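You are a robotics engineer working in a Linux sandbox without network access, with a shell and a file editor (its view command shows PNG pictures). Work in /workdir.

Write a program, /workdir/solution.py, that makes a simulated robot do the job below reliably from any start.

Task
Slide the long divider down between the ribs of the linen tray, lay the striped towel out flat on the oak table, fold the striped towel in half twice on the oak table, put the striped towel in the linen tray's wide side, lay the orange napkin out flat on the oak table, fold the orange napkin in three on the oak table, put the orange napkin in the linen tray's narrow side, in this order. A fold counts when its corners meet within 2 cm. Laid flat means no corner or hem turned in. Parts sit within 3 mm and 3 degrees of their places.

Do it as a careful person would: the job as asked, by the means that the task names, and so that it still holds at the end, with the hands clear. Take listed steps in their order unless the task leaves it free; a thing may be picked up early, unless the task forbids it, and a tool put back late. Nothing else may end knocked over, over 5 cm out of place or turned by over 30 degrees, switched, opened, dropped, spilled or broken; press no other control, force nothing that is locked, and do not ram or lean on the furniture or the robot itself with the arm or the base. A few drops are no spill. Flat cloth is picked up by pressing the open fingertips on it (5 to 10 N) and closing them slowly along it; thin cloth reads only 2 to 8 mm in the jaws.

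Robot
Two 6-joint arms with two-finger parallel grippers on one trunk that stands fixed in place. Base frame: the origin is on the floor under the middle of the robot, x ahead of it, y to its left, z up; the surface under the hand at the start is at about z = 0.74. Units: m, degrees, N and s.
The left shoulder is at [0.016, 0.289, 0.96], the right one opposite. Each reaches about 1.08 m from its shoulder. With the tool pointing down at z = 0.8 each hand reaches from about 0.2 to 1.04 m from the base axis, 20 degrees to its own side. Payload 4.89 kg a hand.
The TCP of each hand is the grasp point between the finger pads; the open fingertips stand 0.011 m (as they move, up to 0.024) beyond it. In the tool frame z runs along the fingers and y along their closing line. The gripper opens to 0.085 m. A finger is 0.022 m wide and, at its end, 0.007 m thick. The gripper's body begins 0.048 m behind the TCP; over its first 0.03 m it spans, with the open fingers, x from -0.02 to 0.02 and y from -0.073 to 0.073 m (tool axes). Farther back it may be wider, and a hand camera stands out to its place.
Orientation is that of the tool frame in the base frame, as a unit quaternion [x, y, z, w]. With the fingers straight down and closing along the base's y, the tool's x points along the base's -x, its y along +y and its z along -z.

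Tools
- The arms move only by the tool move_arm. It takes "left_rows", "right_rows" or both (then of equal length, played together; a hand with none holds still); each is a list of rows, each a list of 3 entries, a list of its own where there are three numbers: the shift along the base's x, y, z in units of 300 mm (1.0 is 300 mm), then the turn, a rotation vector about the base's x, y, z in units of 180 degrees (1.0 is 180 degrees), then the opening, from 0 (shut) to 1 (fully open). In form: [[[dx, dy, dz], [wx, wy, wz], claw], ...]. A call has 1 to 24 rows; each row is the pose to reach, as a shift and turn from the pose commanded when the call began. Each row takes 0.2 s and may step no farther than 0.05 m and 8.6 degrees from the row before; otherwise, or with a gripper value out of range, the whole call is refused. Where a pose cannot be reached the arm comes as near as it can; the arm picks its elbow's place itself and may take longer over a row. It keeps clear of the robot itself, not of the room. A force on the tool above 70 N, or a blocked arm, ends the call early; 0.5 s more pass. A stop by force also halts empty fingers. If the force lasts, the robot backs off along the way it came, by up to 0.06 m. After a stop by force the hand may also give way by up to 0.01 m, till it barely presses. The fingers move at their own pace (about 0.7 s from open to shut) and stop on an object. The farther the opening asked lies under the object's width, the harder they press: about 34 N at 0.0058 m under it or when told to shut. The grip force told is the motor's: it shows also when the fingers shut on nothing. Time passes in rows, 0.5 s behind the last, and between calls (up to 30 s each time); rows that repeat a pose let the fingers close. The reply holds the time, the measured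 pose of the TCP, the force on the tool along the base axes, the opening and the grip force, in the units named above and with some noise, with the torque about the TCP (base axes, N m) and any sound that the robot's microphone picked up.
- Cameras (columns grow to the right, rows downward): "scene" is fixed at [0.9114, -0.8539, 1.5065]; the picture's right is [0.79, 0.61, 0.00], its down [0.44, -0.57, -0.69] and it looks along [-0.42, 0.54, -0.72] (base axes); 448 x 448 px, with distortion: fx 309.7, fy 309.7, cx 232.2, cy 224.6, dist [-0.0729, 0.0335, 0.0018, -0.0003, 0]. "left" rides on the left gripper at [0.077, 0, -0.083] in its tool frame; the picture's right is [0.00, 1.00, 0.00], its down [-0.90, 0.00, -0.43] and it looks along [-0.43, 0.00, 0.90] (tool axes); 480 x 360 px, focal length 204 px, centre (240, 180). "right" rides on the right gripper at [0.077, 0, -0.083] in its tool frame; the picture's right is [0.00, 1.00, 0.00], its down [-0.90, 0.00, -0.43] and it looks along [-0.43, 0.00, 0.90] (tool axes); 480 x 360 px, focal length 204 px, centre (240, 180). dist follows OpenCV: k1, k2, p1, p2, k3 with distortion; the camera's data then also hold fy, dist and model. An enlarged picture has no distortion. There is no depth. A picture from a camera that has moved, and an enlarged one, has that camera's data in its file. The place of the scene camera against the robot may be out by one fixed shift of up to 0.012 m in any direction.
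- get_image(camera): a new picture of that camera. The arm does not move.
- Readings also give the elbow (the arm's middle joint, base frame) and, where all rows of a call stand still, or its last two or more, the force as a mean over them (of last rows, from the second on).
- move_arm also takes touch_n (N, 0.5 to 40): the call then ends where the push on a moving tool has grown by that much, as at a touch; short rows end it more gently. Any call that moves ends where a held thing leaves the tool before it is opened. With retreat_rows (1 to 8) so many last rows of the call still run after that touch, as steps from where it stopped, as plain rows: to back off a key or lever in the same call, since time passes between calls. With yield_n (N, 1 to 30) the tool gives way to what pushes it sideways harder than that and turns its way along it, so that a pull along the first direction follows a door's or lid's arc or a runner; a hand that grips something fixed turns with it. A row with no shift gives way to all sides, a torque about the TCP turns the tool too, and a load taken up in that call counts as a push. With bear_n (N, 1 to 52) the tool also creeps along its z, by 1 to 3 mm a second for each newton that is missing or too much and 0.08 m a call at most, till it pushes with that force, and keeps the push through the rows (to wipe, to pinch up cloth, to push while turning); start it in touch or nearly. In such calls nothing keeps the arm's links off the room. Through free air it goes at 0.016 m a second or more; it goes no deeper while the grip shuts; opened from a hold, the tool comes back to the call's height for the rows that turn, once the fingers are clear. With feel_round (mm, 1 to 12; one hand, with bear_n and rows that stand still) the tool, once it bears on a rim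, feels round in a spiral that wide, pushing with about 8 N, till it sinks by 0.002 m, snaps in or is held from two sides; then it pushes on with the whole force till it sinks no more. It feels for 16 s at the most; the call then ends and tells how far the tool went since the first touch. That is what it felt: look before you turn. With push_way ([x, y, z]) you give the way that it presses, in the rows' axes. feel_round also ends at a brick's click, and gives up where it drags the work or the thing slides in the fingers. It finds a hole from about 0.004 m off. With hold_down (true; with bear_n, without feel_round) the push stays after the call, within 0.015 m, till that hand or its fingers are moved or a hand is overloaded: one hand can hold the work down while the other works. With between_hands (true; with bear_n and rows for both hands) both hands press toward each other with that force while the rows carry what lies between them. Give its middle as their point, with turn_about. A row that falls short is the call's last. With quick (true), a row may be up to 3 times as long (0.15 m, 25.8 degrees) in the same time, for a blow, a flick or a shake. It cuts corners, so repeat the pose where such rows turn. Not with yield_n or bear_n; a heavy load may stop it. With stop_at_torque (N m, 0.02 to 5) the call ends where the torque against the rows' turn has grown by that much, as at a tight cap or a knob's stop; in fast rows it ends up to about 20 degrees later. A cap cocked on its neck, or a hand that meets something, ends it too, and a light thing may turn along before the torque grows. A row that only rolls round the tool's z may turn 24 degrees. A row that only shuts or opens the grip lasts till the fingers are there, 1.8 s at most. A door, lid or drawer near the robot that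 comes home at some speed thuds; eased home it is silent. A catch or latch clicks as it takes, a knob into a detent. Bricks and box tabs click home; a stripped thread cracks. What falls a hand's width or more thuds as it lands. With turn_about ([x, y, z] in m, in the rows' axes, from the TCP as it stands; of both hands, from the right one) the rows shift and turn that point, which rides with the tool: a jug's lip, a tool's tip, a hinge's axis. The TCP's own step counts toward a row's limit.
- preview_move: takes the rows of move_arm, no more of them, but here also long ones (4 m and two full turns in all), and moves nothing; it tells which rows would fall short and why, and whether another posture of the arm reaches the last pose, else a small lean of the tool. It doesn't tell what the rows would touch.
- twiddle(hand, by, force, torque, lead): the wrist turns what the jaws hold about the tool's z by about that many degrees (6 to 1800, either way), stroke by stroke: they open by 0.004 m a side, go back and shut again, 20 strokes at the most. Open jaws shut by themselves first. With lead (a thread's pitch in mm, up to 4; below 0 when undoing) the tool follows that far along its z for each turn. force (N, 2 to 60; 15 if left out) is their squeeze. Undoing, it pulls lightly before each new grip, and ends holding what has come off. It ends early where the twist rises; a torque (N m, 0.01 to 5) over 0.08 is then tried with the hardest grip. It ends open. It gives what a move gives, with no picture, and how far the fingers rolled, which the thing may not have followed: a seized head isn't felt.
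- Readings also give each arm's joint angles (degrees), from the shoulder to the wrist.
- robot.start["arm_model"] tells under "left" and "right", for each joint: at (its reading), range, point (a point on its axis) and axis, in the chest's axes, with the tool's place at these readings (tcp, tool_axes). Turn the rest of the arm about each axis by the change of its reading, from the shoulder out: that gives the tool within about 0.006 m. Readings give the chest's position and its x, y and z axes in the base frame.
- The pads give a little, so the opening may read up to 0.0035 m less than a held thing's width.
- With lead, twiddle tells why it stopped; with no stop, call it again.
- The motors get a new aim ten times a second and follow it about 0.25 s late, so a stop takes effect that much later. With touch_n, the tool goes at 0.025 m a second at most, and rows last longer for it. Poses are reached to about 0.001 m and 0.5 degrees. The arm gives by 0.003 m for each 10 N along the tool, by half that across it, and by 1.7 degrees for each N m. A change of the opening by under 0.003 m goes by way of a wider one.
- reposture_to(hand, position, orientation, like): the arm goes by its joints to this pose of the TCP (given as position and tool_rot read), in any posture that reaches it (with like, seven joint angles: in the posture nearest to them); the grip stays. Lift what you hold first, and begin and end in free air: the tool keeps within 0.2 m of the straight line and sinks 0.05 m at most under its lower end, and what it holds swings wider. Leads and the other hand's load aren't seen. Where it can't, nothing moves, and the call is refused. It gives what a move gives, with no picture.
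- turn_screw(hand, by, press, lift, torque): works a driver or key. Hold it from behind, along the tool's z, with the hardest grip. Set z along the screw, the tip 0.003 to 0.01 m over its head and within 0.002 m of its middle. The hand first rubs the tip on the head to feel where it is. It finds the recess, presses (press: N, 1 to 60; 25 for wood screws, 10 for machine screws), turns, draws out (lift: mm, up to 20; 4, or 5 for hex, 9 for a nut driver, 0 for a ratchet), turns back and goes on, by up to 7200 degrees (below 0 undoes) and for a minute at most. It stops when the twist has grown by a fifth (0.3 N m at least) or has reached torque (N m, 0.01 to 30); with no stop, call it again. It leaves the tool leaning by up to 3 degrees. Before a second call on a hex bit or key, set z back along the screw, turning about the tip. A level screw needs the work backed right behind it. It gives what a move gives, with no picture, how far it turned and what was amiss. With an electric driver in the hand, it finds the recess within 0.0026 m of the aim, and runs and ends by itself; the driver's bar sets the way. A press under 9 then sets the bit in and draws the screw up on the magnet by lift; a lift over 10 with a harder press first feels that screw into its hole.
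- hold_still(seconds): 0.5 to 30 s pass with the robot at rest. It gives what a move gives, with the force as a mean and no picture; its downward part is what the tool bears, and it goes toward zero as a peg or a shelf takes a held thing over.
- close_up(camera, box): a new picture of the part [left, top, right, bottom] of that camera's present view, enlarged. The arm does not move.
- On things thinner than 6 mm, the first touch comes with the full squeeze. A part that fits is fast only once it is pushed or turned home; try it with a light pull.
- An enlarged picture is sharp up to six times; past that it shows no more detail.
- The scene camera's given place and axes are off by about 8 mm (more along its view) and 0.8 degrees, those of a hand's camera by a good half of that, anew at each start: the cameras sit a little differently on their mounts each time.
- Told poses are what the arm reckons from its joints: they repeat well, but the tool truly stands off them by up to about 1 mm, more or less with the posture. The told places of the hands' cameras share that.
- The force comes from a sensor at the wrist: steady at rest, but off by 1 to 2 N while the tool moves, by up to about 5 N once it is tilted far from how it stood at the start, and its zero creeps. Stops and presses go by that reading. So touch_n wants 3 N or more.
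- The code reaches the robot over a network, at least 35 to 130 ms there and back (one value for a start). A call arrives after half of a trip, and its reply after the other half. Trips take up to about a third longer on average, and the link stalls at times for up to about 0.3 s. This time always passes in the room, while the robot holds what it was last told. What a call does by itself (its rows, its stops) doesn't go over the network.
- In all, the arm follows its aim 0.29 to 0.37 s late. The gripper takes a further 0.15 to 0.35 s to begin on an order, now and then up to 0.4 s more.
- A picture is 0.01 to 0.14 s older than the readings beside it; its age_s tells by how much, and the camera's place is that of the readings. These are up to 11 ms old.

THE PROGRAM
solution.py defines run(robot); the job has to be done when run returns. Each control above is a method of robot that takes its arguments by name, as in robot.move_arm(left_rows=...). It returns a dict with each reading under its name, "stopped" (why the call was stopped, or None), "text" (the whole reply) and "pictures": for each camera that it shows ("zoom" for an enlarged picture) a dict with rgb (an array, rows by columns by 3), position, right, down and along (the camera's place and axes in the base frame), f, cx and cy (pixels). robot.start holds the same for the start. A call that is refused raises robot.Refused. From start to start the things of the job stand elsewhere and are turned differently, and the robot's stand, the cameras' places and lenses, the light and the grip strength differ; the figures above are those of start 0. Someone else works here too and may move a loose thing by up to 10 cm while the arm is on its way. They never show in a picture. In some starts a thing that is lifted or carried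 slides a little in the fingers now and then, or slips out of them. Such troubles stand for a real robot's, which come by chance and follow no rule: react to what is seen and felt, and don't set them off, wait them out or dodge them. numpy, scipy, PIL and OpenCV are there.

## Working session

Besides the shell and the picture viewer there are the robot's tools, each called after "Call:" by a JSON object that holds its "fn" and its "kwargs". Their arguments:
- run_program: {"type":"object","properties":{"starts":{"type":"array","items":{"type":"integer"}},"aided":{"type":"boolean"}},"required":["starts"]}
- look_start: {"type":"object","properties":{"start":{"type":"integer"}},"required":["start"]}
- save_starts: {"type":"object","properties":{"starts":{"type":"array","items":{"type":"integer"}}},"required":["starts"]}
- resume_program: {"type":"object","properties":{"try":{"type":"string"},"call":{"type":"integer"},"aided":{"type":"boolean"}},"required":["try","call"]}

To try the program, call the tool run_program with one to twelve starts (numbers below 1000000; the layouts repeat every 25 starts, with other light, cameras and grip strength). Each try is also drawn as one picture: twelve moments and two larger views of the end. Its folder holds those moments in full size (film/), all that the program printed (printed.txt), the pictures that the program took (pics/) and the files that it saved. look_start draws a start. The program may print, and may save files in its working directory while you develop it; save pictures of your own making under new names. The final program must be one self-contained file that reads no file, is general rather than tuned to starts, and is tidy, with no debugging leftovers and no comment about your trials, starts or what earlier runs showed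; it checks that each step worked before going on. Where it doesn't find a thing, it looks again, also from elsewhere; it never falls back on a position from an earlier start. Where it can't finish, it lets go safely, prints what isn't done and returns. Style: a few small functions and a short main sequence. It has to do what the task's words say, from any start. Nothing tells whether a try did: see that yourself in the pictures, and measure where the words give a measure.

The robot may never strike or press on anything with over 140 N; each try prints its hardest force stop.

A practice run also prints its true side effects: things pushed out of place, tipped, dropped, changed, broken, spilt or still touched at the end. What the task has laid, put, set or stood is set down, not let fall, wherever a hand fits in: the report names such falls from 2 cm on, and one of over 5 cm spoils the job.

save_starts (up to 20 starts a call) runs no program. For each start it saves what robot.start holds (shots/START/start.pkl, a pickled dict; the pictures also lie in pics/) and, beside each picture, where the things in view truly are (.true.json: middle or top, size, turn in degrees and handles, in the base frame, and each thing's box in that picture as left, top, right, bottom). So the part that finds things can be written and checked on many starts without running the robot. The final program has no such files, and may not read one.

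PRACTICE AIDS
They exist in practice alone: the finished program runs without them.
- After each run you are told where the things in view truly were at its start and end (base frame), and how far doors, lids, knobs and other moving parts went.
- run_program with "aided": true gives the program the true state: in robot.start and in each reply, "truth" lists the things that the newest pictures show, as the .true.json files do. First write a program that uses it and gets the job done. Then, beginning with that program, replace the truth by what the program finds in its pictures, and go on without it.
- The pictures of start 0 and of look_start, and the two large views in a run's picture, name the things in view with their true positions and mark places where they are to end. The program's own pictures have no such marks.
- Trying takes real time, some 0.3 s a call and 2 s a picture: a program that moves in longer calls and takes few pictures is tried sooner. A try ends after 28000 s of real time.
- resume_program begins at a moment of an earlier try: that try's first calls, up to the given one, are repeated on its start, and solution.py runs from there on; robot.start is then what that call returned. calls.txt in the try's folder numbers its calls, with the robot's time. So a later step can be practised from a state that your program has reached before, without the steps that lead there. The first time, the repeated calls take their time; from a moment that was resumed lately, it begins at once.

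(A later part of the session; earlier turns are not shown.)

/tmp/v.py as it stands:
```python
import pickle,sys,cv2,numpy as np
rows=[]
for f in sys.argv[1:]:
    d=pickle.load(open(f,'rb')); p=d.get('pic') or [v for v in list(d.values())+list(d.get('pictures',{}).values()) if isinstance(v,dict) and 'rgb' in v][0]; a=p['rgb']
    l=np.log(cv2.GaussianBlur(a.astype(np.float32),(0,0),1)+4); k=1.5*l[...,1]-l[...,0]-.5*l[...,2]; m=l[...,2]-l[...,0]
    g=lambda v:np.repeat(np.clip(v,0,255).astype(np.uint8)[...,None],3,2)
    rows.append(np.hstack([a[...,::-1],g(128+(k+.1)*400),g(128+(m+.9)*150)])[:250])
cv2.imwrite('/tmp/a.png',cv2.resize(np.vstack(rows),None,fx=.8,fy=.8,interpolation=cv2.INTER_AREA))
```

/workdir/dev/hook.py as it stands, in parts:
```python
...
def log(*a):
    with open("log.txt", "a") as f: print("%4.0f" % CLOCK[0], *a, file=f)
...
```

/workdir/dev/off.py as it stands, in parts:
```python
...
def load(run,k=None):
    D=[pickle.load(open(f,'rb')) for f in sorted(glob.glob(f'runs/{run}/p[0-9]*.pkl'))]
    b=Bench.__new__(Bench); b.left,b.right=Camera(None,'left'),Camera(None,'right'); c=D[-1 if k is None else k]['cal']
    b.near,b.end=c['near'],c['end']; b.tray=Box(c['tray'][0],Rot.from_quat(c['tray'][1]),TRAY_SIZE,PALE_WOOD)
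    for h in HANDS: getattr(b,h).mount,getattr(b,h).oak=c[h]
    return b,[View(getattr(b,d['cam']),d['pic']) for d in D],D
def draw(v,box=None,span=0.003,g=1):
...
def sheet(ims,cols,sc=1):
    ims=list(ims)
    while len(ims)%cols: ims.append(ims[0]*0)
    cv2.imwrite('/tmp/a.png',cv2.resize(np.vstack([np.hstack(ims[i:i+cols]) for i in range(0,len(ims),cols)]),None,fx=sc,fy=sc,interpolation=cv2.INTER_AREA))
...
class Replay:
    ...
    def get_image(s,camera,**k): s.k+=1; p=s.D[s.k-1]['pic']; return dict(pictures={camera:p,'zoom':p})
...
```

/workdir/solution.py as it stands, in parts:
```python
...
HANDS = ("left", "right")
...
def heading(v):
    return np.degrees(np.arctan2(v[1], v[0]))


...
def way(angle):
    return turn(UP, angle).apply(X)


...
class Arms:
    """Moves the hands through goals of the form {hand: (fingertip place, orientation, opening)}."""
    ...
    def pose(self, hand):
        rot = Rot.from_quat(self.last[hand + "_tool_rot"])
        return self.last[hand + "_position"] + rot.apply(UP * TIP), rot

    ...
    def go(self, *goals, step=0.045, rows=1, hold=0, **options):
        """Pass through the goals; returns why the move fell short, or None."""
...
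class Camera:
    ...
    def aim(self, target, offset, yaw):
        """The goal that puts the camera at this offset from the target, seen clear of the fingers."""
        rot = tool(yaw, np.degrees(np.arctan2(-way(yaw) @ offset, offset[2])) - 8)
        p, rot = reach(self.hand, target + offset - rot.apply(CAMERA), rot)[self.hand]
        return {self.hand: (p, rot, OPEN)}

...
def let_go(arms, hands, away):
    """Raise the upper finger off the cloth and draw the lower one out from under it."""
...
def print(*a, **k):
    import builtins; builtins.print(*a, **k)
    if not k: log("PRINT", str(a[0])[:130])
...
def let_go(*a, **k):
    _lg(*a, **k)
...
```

View /tmp/a.png

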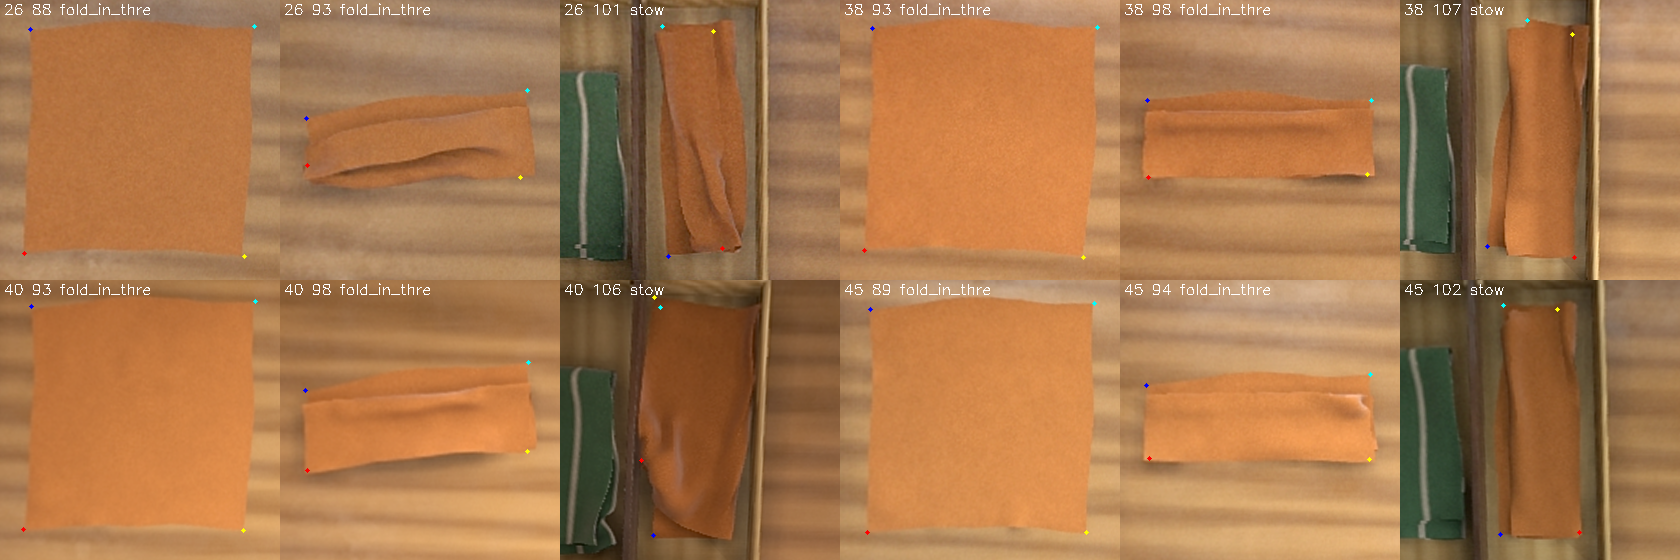

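```bash
cd /workdir; ls dev; ls runs | cut -c1-3 | uniq | tr '\n' ' '; sed -n '/fold_in_three o/,$p' runs/055_start40/log.txt | cut -c1-170; grep -A4 'fold_in_three o' runs/055_start26/log.txt | cut -c1-170 | head -6; cat > /tmp/q.py <<'E'
exec(open('dev/off.py').read())
ims=[]
for r,n in (('40',(99,100,104,105)),('26',(89,90,91,92))):
    b,V,D=load('055_start'+r,30)
    ims+=[draw(V[k],g=.8) for k in n]
sheet(ims,4,.8)
E
python3 /tmp/q.py
```

```text
at.sh
b.sh
base.py
c1.py
cloth1.py
cloth2.py
cloth3.py
crop.py
dbg.py
dv.py
e.py
e1.py
e10.py
e11.py
e12.py
e13.py
e2.py
e20.py
e25.py
e26.py
e28.py
e3.py
e33.py
e38.py
e39.py
e4.py
e42.py
e43.py
e5.py
e6.py
e7.py
e8.py
e9.py
ed.py
hook.py
lay.py
m1.py
mont.py
off.py
p
s.sh
sum.py
t5.py
t6.py
t7.py
v.py
x.py
002 004 005 006 007 008 009 010 011 012 013 014 015 016 017 018 019 020 021 022 023 024 025 026 027 028 029 030 031 032 033 034 035 036 037 038 039 040 041 042 043 044 045 046 047 048 049 050 051 052 053 054 055  494 see 93 fold_in_three o [238,6] sides [272,266,278,274] own [271,266,278,272] open 1.0 top 4 err [7,3,2,5]
 513 pinch [2.1,2.1]
 516 hem [3,3] [-4,4]
 516 hem [1,0] [0,0]
 529 see 98 fold_in_three o [311,-15] sides [272,104,286,105] own [98,268,109,273] open 0.4 top 22 err [3,9,5,2]
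 529 DONE fold_in_three H[97,108]lat[10,16]in[8,2,-2,-2]
 531 fit T 104 4 2 [712.2,286.0] -2.14 0.72
 552 see 104 bring_over_edge o [106,648] sides [272,100,282,108] own [98,268,108,271] open 0.41 top 21 err [3,5,4,2]
 569 see 105 bring_over_edge o [103,702] sides [266,100,286,104] own [98,269,108,269] open 0.4 top 21 err [4,5,7,1]
 578 bite 2.1 over [31,19] [1,14]
 604 see 106 stow o [443,281] sides [290,98,290,130] own [92,199,15,276] open 0.48 top 44 err [3,10,8,1]
 604 DONE stow H[-17,-7]lat[-90,-13]in[115,128,12,0] x[-119,169]y[-66,59]top44
 604 PRINT The job is done.
 523 see 88 fold_in_three o [286,4] sides [272,266,280,272] own [271,267,279,272] open 1.0 top 4 err [2,1,3,5]
 542 pinch [2.0,2.0]
 545 hem [1,0] [5,-5]
 545 hem [1,-1] [0,-4]
 559 see 93 fold_in_three o [361,-13] sides [272,80,282,107] own [58,260,105,271] open 0.38 top 36 err [4,13,4,4]
 559 DONE fold_in_three H[57,103]lat[6,22]in[25,-1,3,5]
```

View /tmp/a.png

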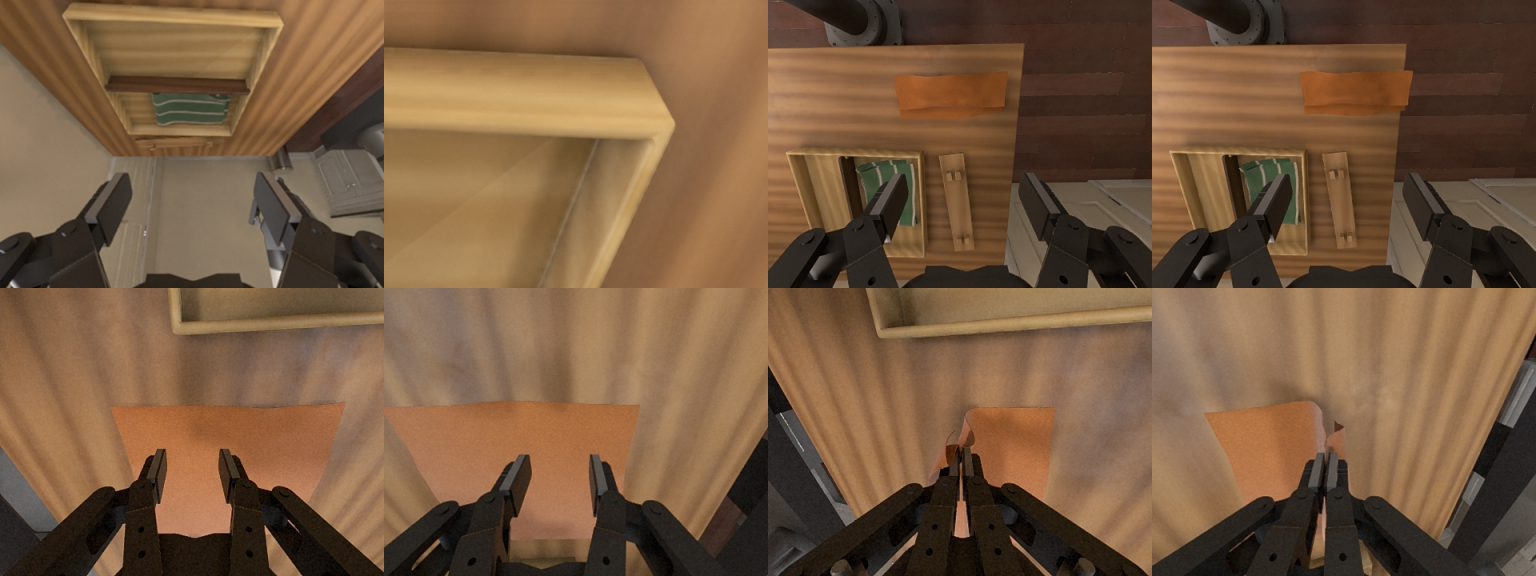

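```bash
cd /workdir; for d in runs/05[345]_*; do echo -n "${d#runs/}: "; grep -h ' bite ' $d/log.txt | awk '{printf "%s %s %s | ", $3,$5,$6}'; echo; done | grep '|'; R=0.26 C=5 python3 dev/v.py 055 '(fold_lengthwise|fold_across) s' 31,37,44; for s in 31 37 44; do grep -E 'pinch|fold_lengthwise s' runs/055_start$s/log.txt | head -3; done
```

```text
053_start0: 2.3 [23,25] [20,22] | 4.1 [31,23] [21,30] | 2.9 [27,19] [9,10] | 
053_start10: 2.9 [23,21] [19,24] | 
053_start11: 2.2 [25,23] [18,23] | 4.4 [31,23] [16,30] | 3.0 [31,23] [12,16] | 
053_start14: 2.4 [21,23] [17,21] | 4.5 [29,27] [18,29] | 2.7 [29,25] [11,15] | 
053_start16: 2.3 [25,21] [13,18] | 3.9 [27,21] [12,23] | 2.9 [25,27] [6,13] | 
053_start17: 2.8 [21,21] [15,20] | 4.4 [29,21] [15,26] | 2.8 [31,23] [10,11] | 
053_start5: 2.4 [23,23] [17,22] | 3.9 [33,23] [14,31] | 2.4 [33,21] [11,17] | 
053_start8: 2.4 [23,23] [20,21] | 4.4 [29,23] [21,30] | 
054_start10: 2.4 [21,23] [21,22] | 4.1 [31,23] [20,33] | 
054_start12: 2.9 [35,17] [7,15] | 
054_start14: 2.7 [35,21] [13,15] | 
054_start16: 2.3 [21,25] [17,20] | 4.4 [31,19] [7,27] | 
054_start18: 2.9 [31,21] [17,17] | 
054_start2: 2.7 [23,23] [6,19] | 
054_start22: 2.4 [23,21] [15,16] | 4.0 [29,21] [10,28] | 
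054_start23: 2.7 [21,21] [18,21] | 4.5 [31,21] [14,29] | 
054_start24: 2.4 [21,21] [16,24] | 4.4 [29,27] [11,31] | 
054_start3: 2.5 [37,15] [11,18] | 
054_start8: 2.7 [25,23] [15,16] | 
055_start26: 2.7 [21,21] [20,24] | 4.4 [31,17] [13,32] | 3.1 [31,23] [14,16] | 
055_start28: 2.4 [21,27] [16,18] | 4.0 [27,25] [17,26] | 2.4 [27,19] [18,19] | 
055_start31: 2.9 [21,29] [14,17] | 4.5 [27,23] [6,29] | 2.9 [27,23] [14,18] | 
055_start32: 2.4 [23,21] [18,23] | 4.0 [31,19] [13,29] | 2.4 [33,19] [21,24] | 
055_start34: 2.4 [23,23] [17,19] | 4.4 [29,29] [20,25] | 2.8 [27,25] [15,20] | 
055_start37: 2.4 [29,21] [10,17] | 4.0 [29,21] [17,27] | 2.4 [37,27] [13,18] | 
055_start38: 2.3 [23,23] [19,20] | 4.4 [29,23] [12,30] | 2.3 [27,21] [19,21] | 
055_start40: 2.5 [23,21] [15,21] | 4.0 [23,29] [10,23] | 2.1 [31,19] [1,14] | 
055_start44: 2.0 [27,21] [15,15] | 3.2 [27,25] [17,24] | 2.3 [27,23] [10,14] | 
055_start45: 2.4 [23,27] [18,20] | 3.9 [31,19] [10,27] | 2.4 [25,25] [11,16] | 
 218 see 64 fold_lengthwise s [254,-118] sides [443,292,445,301] own [441,292,445,296] open 1.0 top 4 err [4,4,6,1]
 243 pinch [1.6,2.6]
 262 see 67 fold_lengthwise s [189,-102] sides [452,144,448,148] own [444,43,446,2] open 0.53 top 35 err [5,2,5,3]
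 198 see 63 fold_lengthwise s [255,-120] sides [445,295,443,298] own [444,295,447,295] open 1.0 top 3 err [4,2,5,5]
 212 pinch [2.4,2.4]
 231 see 66 fold_lengthwise s [199,-107] sides [446,149,451,148] own [442,15,446,13] open 0.53 top 19 err [9,4,6,7]
 258 see 66 fold_lengthwise s [254,-120] sides [443,294,444,296] own [443,294,446,295] open 1.0 top 4 err [3,2,5,3]
 272 pinch [2.0,2.3]
 290 see 69 fold_lengthwise s [196,-99] sides [445,141,453,149] own [449,23,431,5] open 0.52 top 17 err [6,6,5,2]
```

View /tmp/a.png

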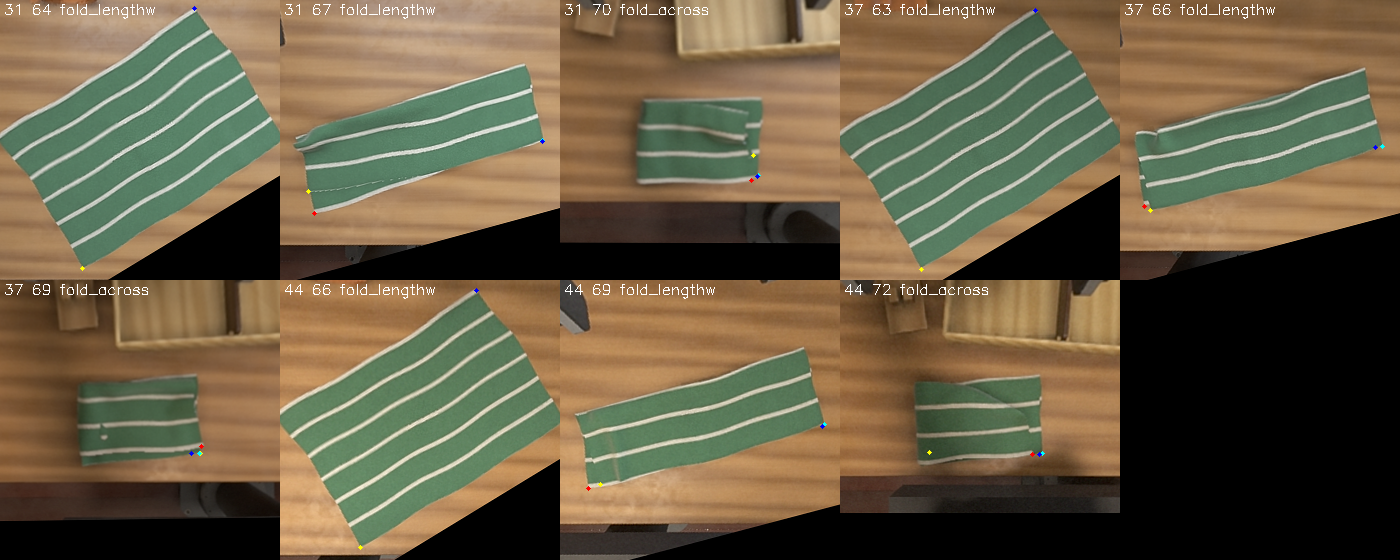

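```bash
cd /workdir; cat dev/at.sh; awk '{ if (NR>120 && NR<165) print }' runs/055_start31/calls.txt | cut -c1-110 | tail -32; ls runs/055_start31/pics | head -5; ls runs/055_start31/pics | wc -l
```

```text
#!/bin/bash
# usage: at.sh RUN TAG -> call number of the move before that report
t=$(grep "## $2 " runs/$1/log.txt | head -1 | awk '{print $4}'); grep " $t s move_arm" runs/$1/calls.txt | tail -1
133 174.3 s move_arm
134 175.4 s move_arm
135 176.5 s move_arm
136 179.5 s move_arm
137 183.2 s move_arm
138 183.2 s get_image
139 187.5 s move_arm
140 189.4 s move_arm
141 190.5 s move_arm
142 191.4 s move_arm
143 192.4 s move_arm
144 194.1 s move_arm
145 195.2 s move_arm
146 196.3 s move_arm
147 200.0 s move_arm
148 200.0 s get_image
149 202.8 s move_arm
150 204.7 s move_arm
151 205.8 s move_arm
152 206.8 s move_arm
153 210.3 s move_arm
154 211.4 s move_arm
155 213.9 s move_arm
156 216.8 s move_arm
157 216.8 s get_image
158 218.4 s move_arm
159 218.5 s get_image
160 222.0 s move_arm
161 222.1 s get_image
162 222.2 s get_image
163 223.5 s move_arm
164 225.4 s move_arm
000_left.json
000_left.png
000_right.json
000_right.png
000_scene.json
208
```

```bash
cd /workdir; sed -n 163,180p runs/055_start31/calls.txt | tr '\n' ';'; echo; awk '$2>=258 && $2<=291' runs/055_start44/calls.txt | tr '\n' ';'; echo;  awk '$2>=198 && $2<=232' runs/055_start37/calls.txt | tr '\n' ';'; echo; awk '$2>=523 && $2<=560' runs/055_start26/calls.txt | tr '\n' ';'; ls runs/055_start31/pics | sed -n '130,150p' | tr '\n' ' '
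```

```text
163 223.5 s move_arm;164 225.4 s move_arm;165 226.6 s move_arm;166 227.5 s move_arm;167 228.4 s move_arm;168 241.1 s move_arm;169 242.9 s move_arm;170 247.6 s move_arm;171 251.0 s move_arm;172 252.7 s move_arm;173 254.4 s move_arm;174 255.7 s move_arm;175 258.0 s move_arm;176 261.7 s move_arm;177 261.8 s get_image;178 264.4 s move_arm;179 267.7 s move_arm;180 269.6 s move_arm;
183 258.1 s move_arm;184 258.2 s get_image;185 261.8 s move_arm;186 261.9 s get_image;187 261.9 s get_image;188 263.2 s move_arm;189 265.1 s move_arm;190 266.1 s move_arm;191 267.0 s move_arm;192 267.9 s move_arm;193 270.7 s move_arm;194 271.7 s move_arm;195 276.4 s move_arm;196 279.6 s move_arm;197 281.3 s move_arm;198 282.9 s move_arm;199 284.1 s move_arm;200 286.4 s move_arm;201 290.0 s move_arm;202 290.1 s get_image;
145 198.0 s move_arm;146 198.0 s get_image;147 201.6 s move_arm;148 201.6 s get_image;149 201.7 s get_image;150 203.0 s move_arm;151 204.9 s move_arm;152 206.0 s move_arm;153 206.9 s move_arm;154 211.0 s move_arm;155 212.1 s move_arm;156 216.8 s move_arm;157 220.0 s move_arm;158 221.7 s move_arm;159 223.4 s move_arm;160 224.7 s move_arm;161 227.0 s move_arm;162 230.7 s move_arm;163 230.7 s get_image;
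299 523.3 s move_arm;300 523.4 s get_image;301 526.5 s move_arm;302 526.6 s get_image;303 526.8 s get_image;304 528.2 s move_arm;305 530.2 s move_arm;306 531.9 s move_arm;307 532.9 s move_arm;308 541.3 s move_arm;309 542.4 s move_arm;310 545.4 s move_arm;311 545.5 s get_image;312 545.7 s get_image;313 548.1 s move_arm;314 549.9 s move_arm;315 551.7 s move_arm;316 553.0 s move_arm;317 555.8 s move_arm;318 558.6 s move_arm;319 558.7 s get_image;163_right.png 175_right.json 175_right.png 185_right.json 185_right.png 187_right.json 187_right.png 189_left.json 189_left.png 190_right.json 190_right.png 208_right.json 208_right.png 220_left.json 220_left.png 229_left.json 229_left.png 242_left.json 242_left.png 251_right.json 251_right.png 
```

```bash
cd /workdir; cat > dev/r.py <<'E'
import numpy as np, cv2
def snap(robot, hand, half=30):
    r = robot.get_image(camera="scene"); p = r["pictures"]["scene"]; q = np.array(robot.start[hand + "_position"]) - [0, 0, 0.04] - p["position"]
    c = np.array([q @ p["right"], q @ p["down"]]) / (q @ p["along"]) * p["f"] + [p["cx"], p["cy"]]
    z = robot.close_up(camera="scene", box=np.r_[c - half, c + half].astype(int).tolist())["pictures"]["zoom"]["rgb"]
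    return cv2.resize(z, (360, 360))
def run(robot):
    s = robot.start; print({k: np.round(s[k], 4).tolist() for k in s if k.endswith(("t_position", "tool_rot", "contact_force", "width"))})
    a = np.hstack([snap(robot, "left", 25), robot.get_image(camera="left")["pictures"]["left"]["rgb"], robot.get_image(camera="right")["pictures"]["right"]["rgb"]])
    cv2.imwrite("snap.png", a[..., ::-1])
E
cp dev/r.py solution.py
```

```text
(no output)
```

Call:
{"fn": "resume_program", "kwargs": {"try": "055_start31", "call": 169}}

```text
start 31: the program ran to its end; ended at 243 s after 4 calls; force stops 0; side effects: ln towel is still touched; picture: runs/056_start31/film.png
truly, at the start (base frame, m): linen tray middle [0.73, 0.33, 0.762], turned -86.0 degrees; long divider middle [0.768, 0.616, 0.777], turned -11.0 degrees; striped towel middle [0.824, -0.284, 0.745], its own corners [[0.755, -0.138, 0.741], [0.735, -0.422, 0.741], [0.937, -0.428, 0.741], [0.922, -0.143, 0.741]], 49% lying open; oak table top [0.68, 0.17, 0.74], turned -90.0 degrees; linen tray's wide side top [0.725, 0.401, 0.745], turned -86.0 degrees; orange napkin middle [0.839, -0.003, 0.744], its own corners [[0.724, -0.08, 0.741], [0.972, 0.007, 0.741], [0.927, 0.129, 0.741], [0.694, 0.008, 0.741]], 52% lying open; linen tray's narrow side top [0.737, 0.229, 0.745], turned -86.0 degrees
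truly, at the end (base frame, m): linen tray middle [0.73, 0.33, 0.762], turned -86.0 degrees; long divider middle [0.732, 0.3, 0.77], turned 4.0 degrees; striped towel middle [0.545, -0.165, 0.742], its own corners [[0.538, 0.105, 0.741], [0.318, -0.043, 0.741], [0.559, -0.423, 0.741], [0.77, -0.278, 0.741]], 93% lying open; oak table top [0.68, 0.17, 0.74], turned -90.0 degrees; linen tray's wide side top [0.725, 0.401, 0.745], turned -86.0 degrees; orange napkin middle [0.93, -0.013, 0.745], its own corners [[0.794, -0.051, 0.741], [1.053, -0.028, 0.741], [1.05, 0.087, 0.741], [0.798, 0.039, 0.741]], 50% lying open; linen tray's narrow side top [0.737, 0.229, 0.745], turned -86.0 degrees; folded yellow t-shirt middle [0.775, -0.601, 0.75], turned -91.0 degrees; folded yellow t-shirt middle [0.765, -0.605, 0.771], turned -89.0 degrees; teal t-shirt middle [0.489, -0.609, 0.773], its own corners (two of the hem, then the upper outer ends) [[0.534, -0.603, 0.743], [0.493, -0.597, 0.741], [0.442, -0.537, 0.741], [0.508, -0.711, 0.741]], the middle of its top edge [0.435, -0.623, 0.747], 21% lying open
{'left_position': [0.4326, 0.0064, 0.7676], 'left_tool_rot': [0.478, 0.878, -0.017, 0.03], 'left_contact_force': [0.7, -0.2, -0.7], 'left_gripper_width': 0.0016, 'right_position': [0.651, -0.3321, 0.7673], 'right_tool_rot': [0.877, -0.478, -0.032, -0.015], 'right_contact_force': [0.0, 0.1, -0.7], 'right_gripper_width': 0.0026}
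```

Call:
{"fn": "resume_program", "kwargs": {"try": "055_start31", "call": 171}}

```text
start 31: the program ran to its end; ended at 251 s after 4 calls; force stops 0; side effects: ln towel is still touched; picture: runs/057_start31/film.png
truly, at the start (base frame, m): linen tray middle [0.73, 0.33, 0.762], turned -86.0 degrees; long divider middle [0.768, 0.616, 0.777], turned -11.0 degrees; striped towel middle [0.824, -0.284, 0.745], its own corners [[0.755, -0.138, 0.741], [0.735, -0.422, 0.741], [0.937, -0.428, 0.741], [0.922, -0.143, 0.741]], 49% lying open; oak table top [0.68, 0.17, 0.74], turned -90.0 degrees; linen tray's wide side top [0.725, 0.401, 0.745], turned -86.0 degrees; orange napkin middle [0.839, -0.003, 0.744], its own corners [[0.724, -0.08, 0.741], [0.972, 0.007, 0.741], [0.927, 0.129, 0.741], [0.694, 0.008, 0.741]], 52% lying open; linen tray's narrow side top [0.737, 0.229, 0.745], turned -86.0 degrees
truly, at the end (base frame, m): linen tray middle [0.73, 0.33, 0.762], turned -86.0 degrees; long divider middle [0.732, 0.3, 0.77], turned 4.0 degrees; striped towel middle [0.483, -0.15, 0.743], its own corners [[0.342, 0.048, 0.741], [0.382, 0.059, 0.742], [0.477, -0.379, 0.742], [0.475, -0.377, 0.741]], 52% lying open; oak table top [0.68, 0.17, 0.74], turned -90.0 degrees; linen tray's wide side top [0.725, 0.401, 0.745], turned -86.0 degrees; orange napkin middle [0.93, -0.013, 0.745], its own corners [[0.794, -0.051, 0.741], [1.053, -0.028, 0.741], [1.05, 0.087, 0.741], [0.798, 0.039, 0.741]], 50% lying open; linen tray's narrow side top [0.737, 0.229, 0.745], turned -86.0 degrees; teal t-shirt middle [0.489, -0.609, 0.773], its own corners (two of the hem, then the upper outer ends) [[0.534, -0.603, 0.743], [0.493, -0.597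, 0.741], [0.442, -0.537, 0.741], [0.508, -0.711, 0.741]], the middle of its top edge [0.435, -0.623, 0.747], 21% lying open; folded yellow t-shirt middle [0.775, -0.601, 0.75], turned -91.0 degrees; folded yellow t-shirt middle [0.765, -0.605, 0.771], turned -89.0 degrees
{'left_position': [0.5064, 0.0688, 0.7665], 'left_tool_rot': [0.563, 0.751, -0.29, -0.185], 'left_contact_force': [-1.9, -1.5, -0.2], 'left_gripper_width': 0.0016, 'right_position': [0.6112, -0.3219, 0.7668], 'right_tool_rot': [0.736, -0.582, -0.237, 0.252], 'right_contact_force': [-1.6, 0.0, -0.8], 'right_gripper_width': 0.0026}
```

```bash
cd /workdir; python3 -c "
import cv2,glob,numpy as np
cv2.imwrite('/tmp/a.png',np.vstack([cv2.imread(f) for f in sorted(glob.glob('runs/05[67]*/snap.png'))]))"
```

```text
(no output)
```

View /tmp/a.png

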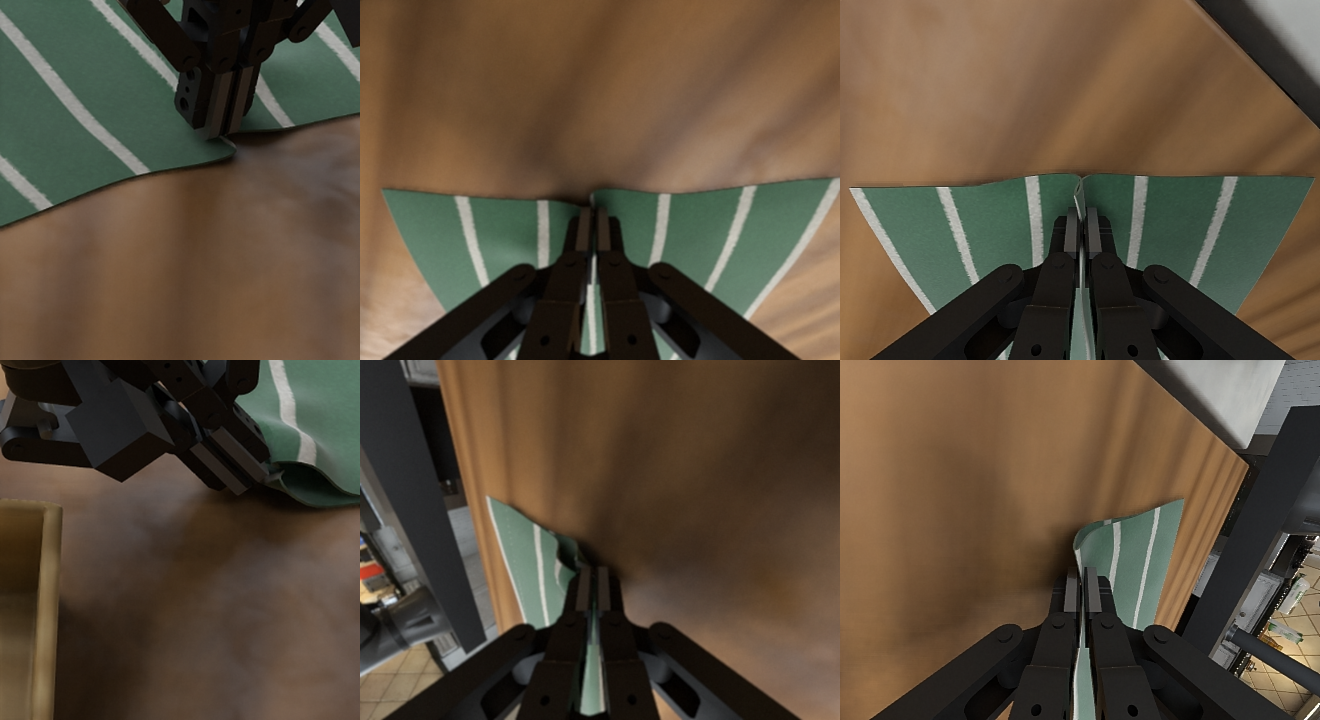

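```bash
cd /workdir; cat > dev/pq.py <<'E'
import glob,re,sys
out={'l':[],'i':[]}
for d in sorted(glob.glob(f'runs/{sys.argv[1]}_start*')):
    try: L=open(d+'/log.txt').read().split('\n')
    except: continue
    C=[float(l.split()[1]) for l in open(d+'/calls.txt') if 'move_arm' in l]
    for i,l in enumerate(L):
        if re.match(r' *\d+ pinch',l):
            t=int(l.split()[0]); k=min(range(len(C)),key=lambda k:abs(C[k]-t))
            r=next((x for x in L[i:] if 'DONE fold' in x),None)
            if r: out[r.split()[2][5]].append((round(C[k-1]-C[k-2],1),d[5:].replace('_start','/'),l.split()[2],r.split()[3].split('out')[0].split('in')[0]))
for k in out:
    print(k); print(' | '.join(' '.join(map(str,x)) for x in sorted(out[k])))
E
python3 dev/pq.py '05[2-5]'
```

```text
l
2.5 053/14 [2.4,2.4] E[[-3,-7],[3,-9]] | 2.6 054/10 [2.4,2.4] E[[-2,-7],[3,-9]] | 2.7 052/1 [2.5,2.5] E[[-1,-7],[2,-8]] | 2.7 054/16 [2.3,2.3] E[[-3,-7],[1,-8]] | 2.7 054/22 [2.4,2.4] E[[-1,-5],[4,-7]] | 2.8 055/44 [2.0,2.3] E[[1,-23],[2,-5]] | 2.9 052/8 [2.4,2.4] E[[-1,-3],[-21,-2]] | 3.1 055/38 [2.3,2.3] E[[0,-8],[3,-10]] | 3.3 053/5 [2.4,2.4] E[[-2,-7],[4,-4]] | 3.3 054/24 [2.4,2.4] E[[-3,-8],[2,-7]] | 3.6 052/10 [2.4,2.4] E[[-2,-6],[3,-7]] | 3.7 055/26 [2.4,2.4] E[[-2,-7],[2,-8]] | 3.9 053/8 [2.4,2.4] E[[-1,-6],[2,-8]] | 4.1 052/0 [2.3,2.3] E[[-2,-10],[4,-9]] | 4.1 053/0 [2.3,2.0] E[[-2,-7],[1,-9]] | 4.1 053/17 [2.8,2.4] E[[-3,-7],[2,-9]] | 4.1 055/37 [2.4,2.4] E[[-12,-9],[-1,-13]] | 4.4 052/11 [1.9,1.9] E[[-6,-4],[1,-7]] | 4.4 055/45 [2.4,2.1] E[[-2,-7],[3,-10]] | 4.7 052/6 [2.5,2.5] E[[-1,-6],[4,-10]] | 4.8 055/34 [2.0,2.4] E[[-5,-7],[0,-6]] | 4.9 053/16 [2.3,2.3] E[[-2,-9],[1,-8]] | 4.9 054/23 [2.4,2.4] E[[-3,-8],[3,-9]] | 5.0 053/10 [2.4,2.4] E[[-2,-5],[3,-8]] | 5.5 055/28 [2.4,1.9] E[[-9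,-7],[2,-10]] | 5.9 053/11 [2.2,1.9] E[[-2,-6],[3,-7]] | 6.7 052/7 [2.5,2.5] E[[0,-5],[2,-7]] | 7.0 052/5 [2.4,2.4] E[[-3,-11],[-12,-8]] | 8.2 052/3 [2.8,2.5] E[[0,-7],[4,-10]] | 8.3 055/40 [2.1,2.1] E[[1,-12],[1,-11]] | 8.6 052/12 [1.6,2.4] E[[-3,-7],[2,-6]] | 12.7 055/31 [1.6,2.6] E[[43,-1],[2,-2]] | 12.7 055/32 [2.4,1.9] E[[-2,-8],[3,-8]]
i
2.8 052/10 [1.7,1.9] H[75,76]lat[1,7] | 2.8 054/3 [2.0,2.0] H[88,108]lat[9,15] | 3.1 052/7 [2.1,2.1] H[82,93]lat[5,12] | 3.2 055/45 [2.1,2.1] H[89,103]lat[1,6] | 3.6 052/1 [1.9,1.9] H[87,83]lat[0,3] | 3.8 053/16 [2.1,2.1] H[73,95]lat[6,9] | 3.9 052/6 [2.0,2.0] H[80,83]lat[7,7] | 4.6 054/14 [2.1,2.1] H[86,107]lat[3,10] | 4.8 052/3 [2.0,2.0] H[91,88]lat[2,7] | 4.9 053/11 [1.9,1.9] H[80,92]lat[4,8] | 4.9 055/44 [2.0,2.0] H[100,102]lat[4,13] | 5.2 055/28 [1.9,1.9] H[96,110]lat[6,14] | 5.6 053/17 [2.0,2.0] H[80,85]lat[4,6] | 6.1 053/0 [2.0,2.0] H[83,84]lat[0,8] | 6.6 055/38 [2.1,2.1] H[93,90]lat[-1,5] | 7.3 054/8 [2.0,2.0] H[88,106]lat[6,11] | 7.4 055/31 [1.9,1.9] H[94,103]lat[0,6] | 7.6 052/12 [1.9,1.9] H[89,89]lat[2,6] | 7.8 053/5 [2.1,2.1] H[88,100]lat[2,13] | 8.3 053/14 [2.1,2.1] H[76,93]lat[2,10] | 8.4 055/26 [2.0,2.0] H[57,103]lat[6,22] | 8.6 054/2 [1.9,1.9] H[101,89]lat[-4,-1] | 8.8 054/18 [2.1,2.1] H[92,97]lat[3,8] | 9.1 052/11 [1.9,1.9] H[79,104]lat[0,4] | 9.2 054/12 [1.9,1.9] H[88,110]lat[6,12] | 9.2 055/34 [2.0,2.0] H[97,97]lat[-4,5] | 9.5 052/0 [2.0,2.0] H[78,92]lat[12,21] | 10.2 052/5 [2.1,2.1] H[90,86]lat[-1,2] | 10.4 055/40 [2.1,2.1] H[97,108]lat[10,16] | 13.5 055/32 [1.9,1.9] H[94,99]lat[6,8] | 14.5 055/37 [2.0,2.0] H[93,103]lat[2,10]
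```

```bash
cd /workdir; cat > dev/r.py <<'E'
def snap(arms, hand="left", half=28):
    robot = arms.robot; p = robot.get_image(camera="scene")["pictures"]["scene"]; q = arms.pose(hand)[0] - [0.04, 0.01, 0.01] - p["position"]
    c = np.array([q @ p["right"], q @ p["down"]]) / (q @ p["along"]) * p["f"] + [p["cx"], p["cy"]]
    z = robot.close_up(camera="scene", box=np.r_[c - half, c + half].astype(int).tolist())["pictures"]["zoom"]["rgb"]
    return np.vstack([cv2.resize(z, (360, 360)), robot.get_image(camera=hand)["pictures"][hand]["rgb"][100:, 60:420]])
def run(robot):
    arms = Arms(robot); arms.aim = {h: (*arms.pose(h), 0.0) for h in HANDS}; S = [snap(arms)]; go = arms.go
    def g(*a, **k): go(*a, **k); S.append(snap(arms))
    arms.go = g
    let_go(arms, HANDS, way(heading(arms.aim["left"][0] - arms.aim["right"][0]) - 90) * 0.06)
    cv2.imwrite("snap.png", np.hstack(S)[..., ::-1])
E
cat dev/p/*.py dev/r.py > solution.py
```

```text
(no output)
```

Call:
{"fn": "resume_program", "kwargs": {"try": "055_start44", "call": 196}}

```text
start 44: the program ran to its end; ended at 285 s after 15 calls; force stops 0; side effects: none; picture: runs/058_start44/film.png
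truly, at the start (base frame, m): linen tray middle [0.595, 0.283, 0.762], turned -95.0 degrees; long divider middle [0.625, 0.565, 0.777], turned 9.0 degrees; striped towel middle [0.75, -0.327, 0.745], its own corners [[0.671, -0.186, 0.741], [0.67, -0.471, 0.741], [0.872, -0.463, 0.741], [0.839, -0.18, 0.741]], 49% lying open; oak table top [0.58, 0.12, 0.74], turned -90.0 degrees; linen tray's wide side top [0.601, 0.354, 0.745], turned -95.0 degrees; orange napkin middle [0.749, -0.048, 0.744], its own corners [[0.615, -0.024, 0.741], [0.851, -0.132, 0.741], [0.905, -0.016, 0.741], [0.653, 0.061, 0.741]], 52% lying open; linen tray's narrow side top [0.588, 0.183, 0.745], turned -95.0 degrees; divider stand middle [0.625, 0.565, 0.755], turned 9.0 degrees
truly, at the end (base frame, m): linen tray middle [0.595, 0.282, 0.762], turned -95.0 degrees; long divider middle [0.592, 0.252, 0.77], turned -5.0 degrees; striped towel middle [0.373, -0.197, 0.742], its own corners [[0.249, 0.011, 0.741], [0.256, -0.011, 0.745], [0.368, -0.427, 0.742], [0.365, -0.423, 0.741]], 52% lying open; oak table top [0.58, 0.12, 0.74], turned -90.0 degrees; linen tray's wide side top [0.601, 0.352, 0.745], turned -95.0 degrees; orange napkin middle [0.822, -0.064, 0.744], its own corners [[0.687, -0.079, 0.741], [0.941, -0.117, 0.741], [0.96, 0.015, 0.741], [0.699, 0.012, 0.741]], 51% lying open; linen tray's narrow side top [0.587, 0.181, 0.745], turned -95.0 degrees; folded yellow t-shirt middle [0.665, -0.654, 0.771], turned -89.0 degrees; folded yellow t-shirt middle [0.675, -0.65, 0.75], turned -91.0 degrees; teal t-shirt middle [0.389, -0.659, 0.773], its own corners (two of the hem, then the upper outer ends) [[0.434, -0.653, 0.743], [0.393, -0.646, 0.741], [0.342, -0.586, 0.741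], [0.408, -0.761, 0.741]], the middle of its top edge [0.335, -0.673, 0.747], 21% lying open
```

Call:
{"fn": "resume_program", "kwargs": {"try": "055_start26", "call": 313}}

```text
start 26: the program ran to its end; ended at 555 s after 15 calls; force stops 0; side effects: none; picture: runs/059_start26/film.png
truly, at the start (base frame, m): linen tray middle [0.653, 0.242, 0.762], turned -90.0 degrees; long divider middle [0.712, 0.519, 0.777], turned 11.0 degrees; striped towel middle [0.779, -0.384, 0.745], its own corners [[0.71, -0.237, 0.741], [0.686, -0.52, 0.741], [0.887, -0.532, 0.741], [0.881, -0.245, 0.741]], 48% lying open; oak table top [0.63, 0.07, 0.74], turned -90.0 degrees; linen tray's wide side top [0.653, 0.313, 0.745], turned -90.0 degrees; orange napkin middle [0.841, -0.096, 0.744], its own corners [[0.729, -0.174, 0.741], [0.974, -0.082, 0.741], [0.927, 0.037, 0.741], [0.696, -0.088, 0.741]], 53% lying open; linen tray's narrow side top [0.654, 0.141, 0.745], turned -90.0 degrees
truly, at the end (base frame, m): linen tray middle [0.653, 0.243, 0.762], turned -90.0 degrees; long divider middle [0.653, 0.212, 0.77], turned 0.0 degrees; oak table top [0.63, 0.07, 0.74], turned -90.0 degrees; orange napkin middle [0.597, -0.157, 0.747], its own corners [[0.568, -0.022, 0.755], [0.56, -0.279, 0.742], [0.664, -0.288, 0.741], [0.63, -0.019, 0.741]], 37% lying open; folded yellow t-shirt middle [0.725, -0.701, 0.75], turned -91.0 degrees; folded yellow t-shirt middle [0.715, -0.705, 0.771], turned -89.0 degrees
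```

```bash
cd /workdir; python3 -c "
import cv2,glob,numpy as np
cv2.imwrite('/tmp/a.png',np.vstack([cv2.imread(f) for f in sorted(glob.glob('runs/05[89]*/snap.png'))]))"
```

```text
(no output)
```

View /tmp/a.png

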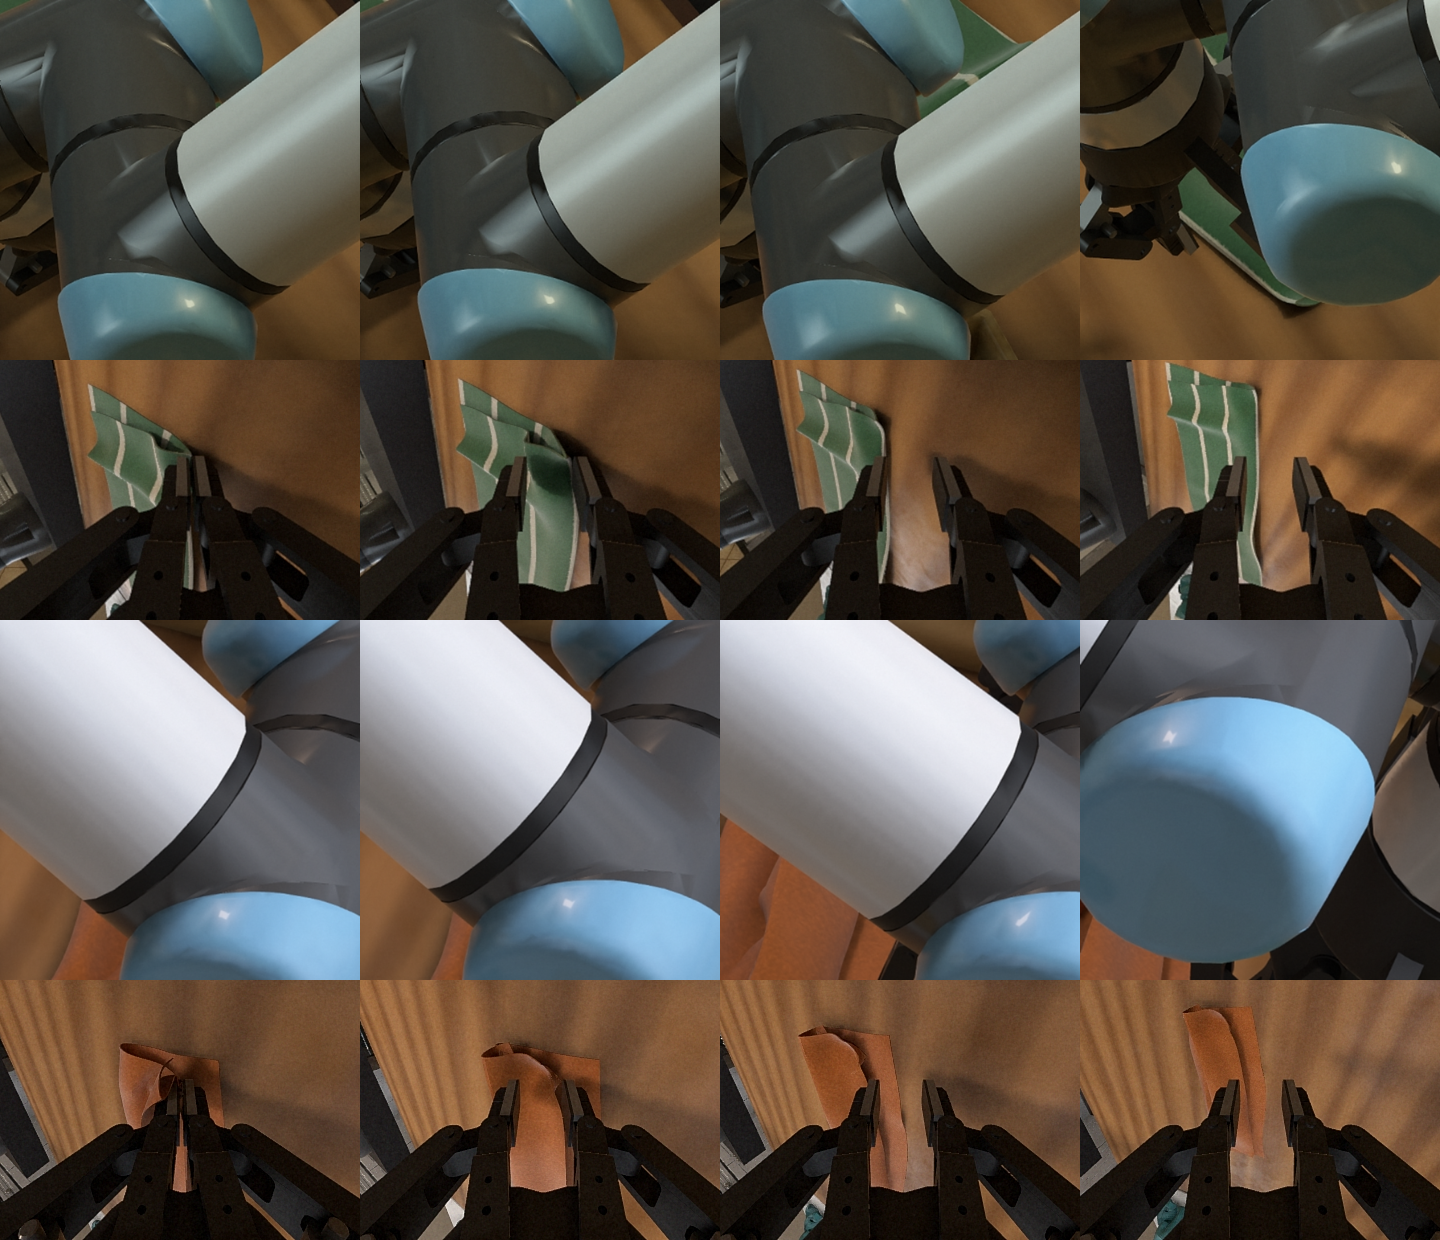

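```bash
cd /workdir; grep -h '^def \|"""' dev/cloth2.py dev/cloth3.py dev/e2[0-9].py dev/e3[0-9].py | cut -c1-150 | awk '!s[$0]++' | head -70; for r in 01[0-9] 02[0-9] 03[0-3]; do :; done; grep -h -i 'pinch' runs/01[5-9]*/log.txt runs/02*/log.txt 2>/dev/null | cut -c1-60 | awk '{printf "%s; ", $0}' | cut -c1-1500
```

```text
def snap(b, h, tag=""):
def Rz(a): return Rot.from_euler("z", a, degrees=True)
def way(a): return Rz(a).apply(X)
def flat(v): return unit(at(v, 0))
def press(b, hs, force):
def stretch(h, p, r):
def reaching(h, p, yaw, lean, shifts=()):
def pair(p, q, lean=(8, 8), shifts=()):
def low(gap): return 0.009 - 0.0125 * (gap / 0.085) ** 3.5
def above(g, z, claw=None, shift=0):
def pinch(b, g, gap=0.04, force=9.5, tries=3, steps=2, lift=0.02, look=False, first=None):
def carry(b, *ways, **kw):
def frame(g):
    """pose(mid point, height, line heading, extra span) for two holding hands"""
def release(b, hs, gap=0.03, shift=0):
def slide(b, g, move, force=4, claw=0.0):
def T(b, name): return truth(b.last)[name]
def own(b, name): return np.array(T(b, name)["own_corners"])
def outline(b, name): return np.array(T(b, name)["corners"])
def side(c, u):
    """the two corners of the side of quadrilateral c that faces u, and their neighbours behind"""
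def inset(c, u, s, e, **kw):
def report(b, name, tag):
def top_view(b, name, tag, line=90):
def tow(b, h, p, yaw, goal, turn, force=5):
def spread(b, N, L, x0, s=0.085, pull=0.12, back=0.8):
def gather(b, g, gap, to, rows, force=9.5):
def lay(b, N, g, half, p, line, lift=0.05):
def rolled(r, u, a): return Rot.from_rotvec(np.cross(UP, u) * np.radians(a)) * r
def bite(b, g, u, gap, roll, push):
def leaned(h, p, r):
def drag(b, g, goal, force=4, claw=0.0):
def loose(g): return {h: (p, leaned(h, p, r)) for h, (p, r) in g.items()}
def pair(p, q, lean=(4, 4), shifts=()):
def comb(b, N, L, p, yaw, edge, y, over, far):
def grab(b, g, gaps, force=9.5, rows=2):
def errs(b, N, tag, u, pairs):
def lay(b, N, g, free, end, line, pairs):
def into(b, N, g, free, goal, yaw):
def tray_view(b, N, goal):
def variant(k): return dict(k=k, nap=int(k in (1, 3, 9, 10, 11)), gap=[0.075, 0.06][k // 2 % 2], d=[0.03, 0.04][k % 2], arc=[0.035, 0.055][k // 2 % 2]
def pull(b, N, far):
def comb(b, N, edge, s):
def towel(b, V, tab, t):
def napkin(b, V, tab, t):
def run(robot):
def variant(k): return dict(k=k, nap=int(k > 7), gap=[0.076, 0.085][k % 2], roll=[0, 25][k // 2 % 2], bite=[35, 50][k // 4 % 2])
def towel(b, V, tab, t, near):
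def napkin(b, V, tab, t, near):
def variant(k): return dict(k=k, off=[0.06, 0.066][k % 2], to=[0.052, 0.058][k // 2 % 2], car=[0.062, 0.07][k // 4 % 2], roll=[48, 55][k % 3 == 0])
def flatten(b, N, tab, L):
def stow(b, N, tab, w, L, off, V):
def variant(k): return dict(k=k, apex=[0.075, 0.09][k % 2], to=[0.052, 0.058][k // 2 % 2], car=[0.062, 0.07][k // 4 % 2], roll=[48, 55][k % 3 == 0])
def mean(*p): return at(np.mean(p, 0))
def rigid(g):
def flatten(b, N, tab, L, goal):
```

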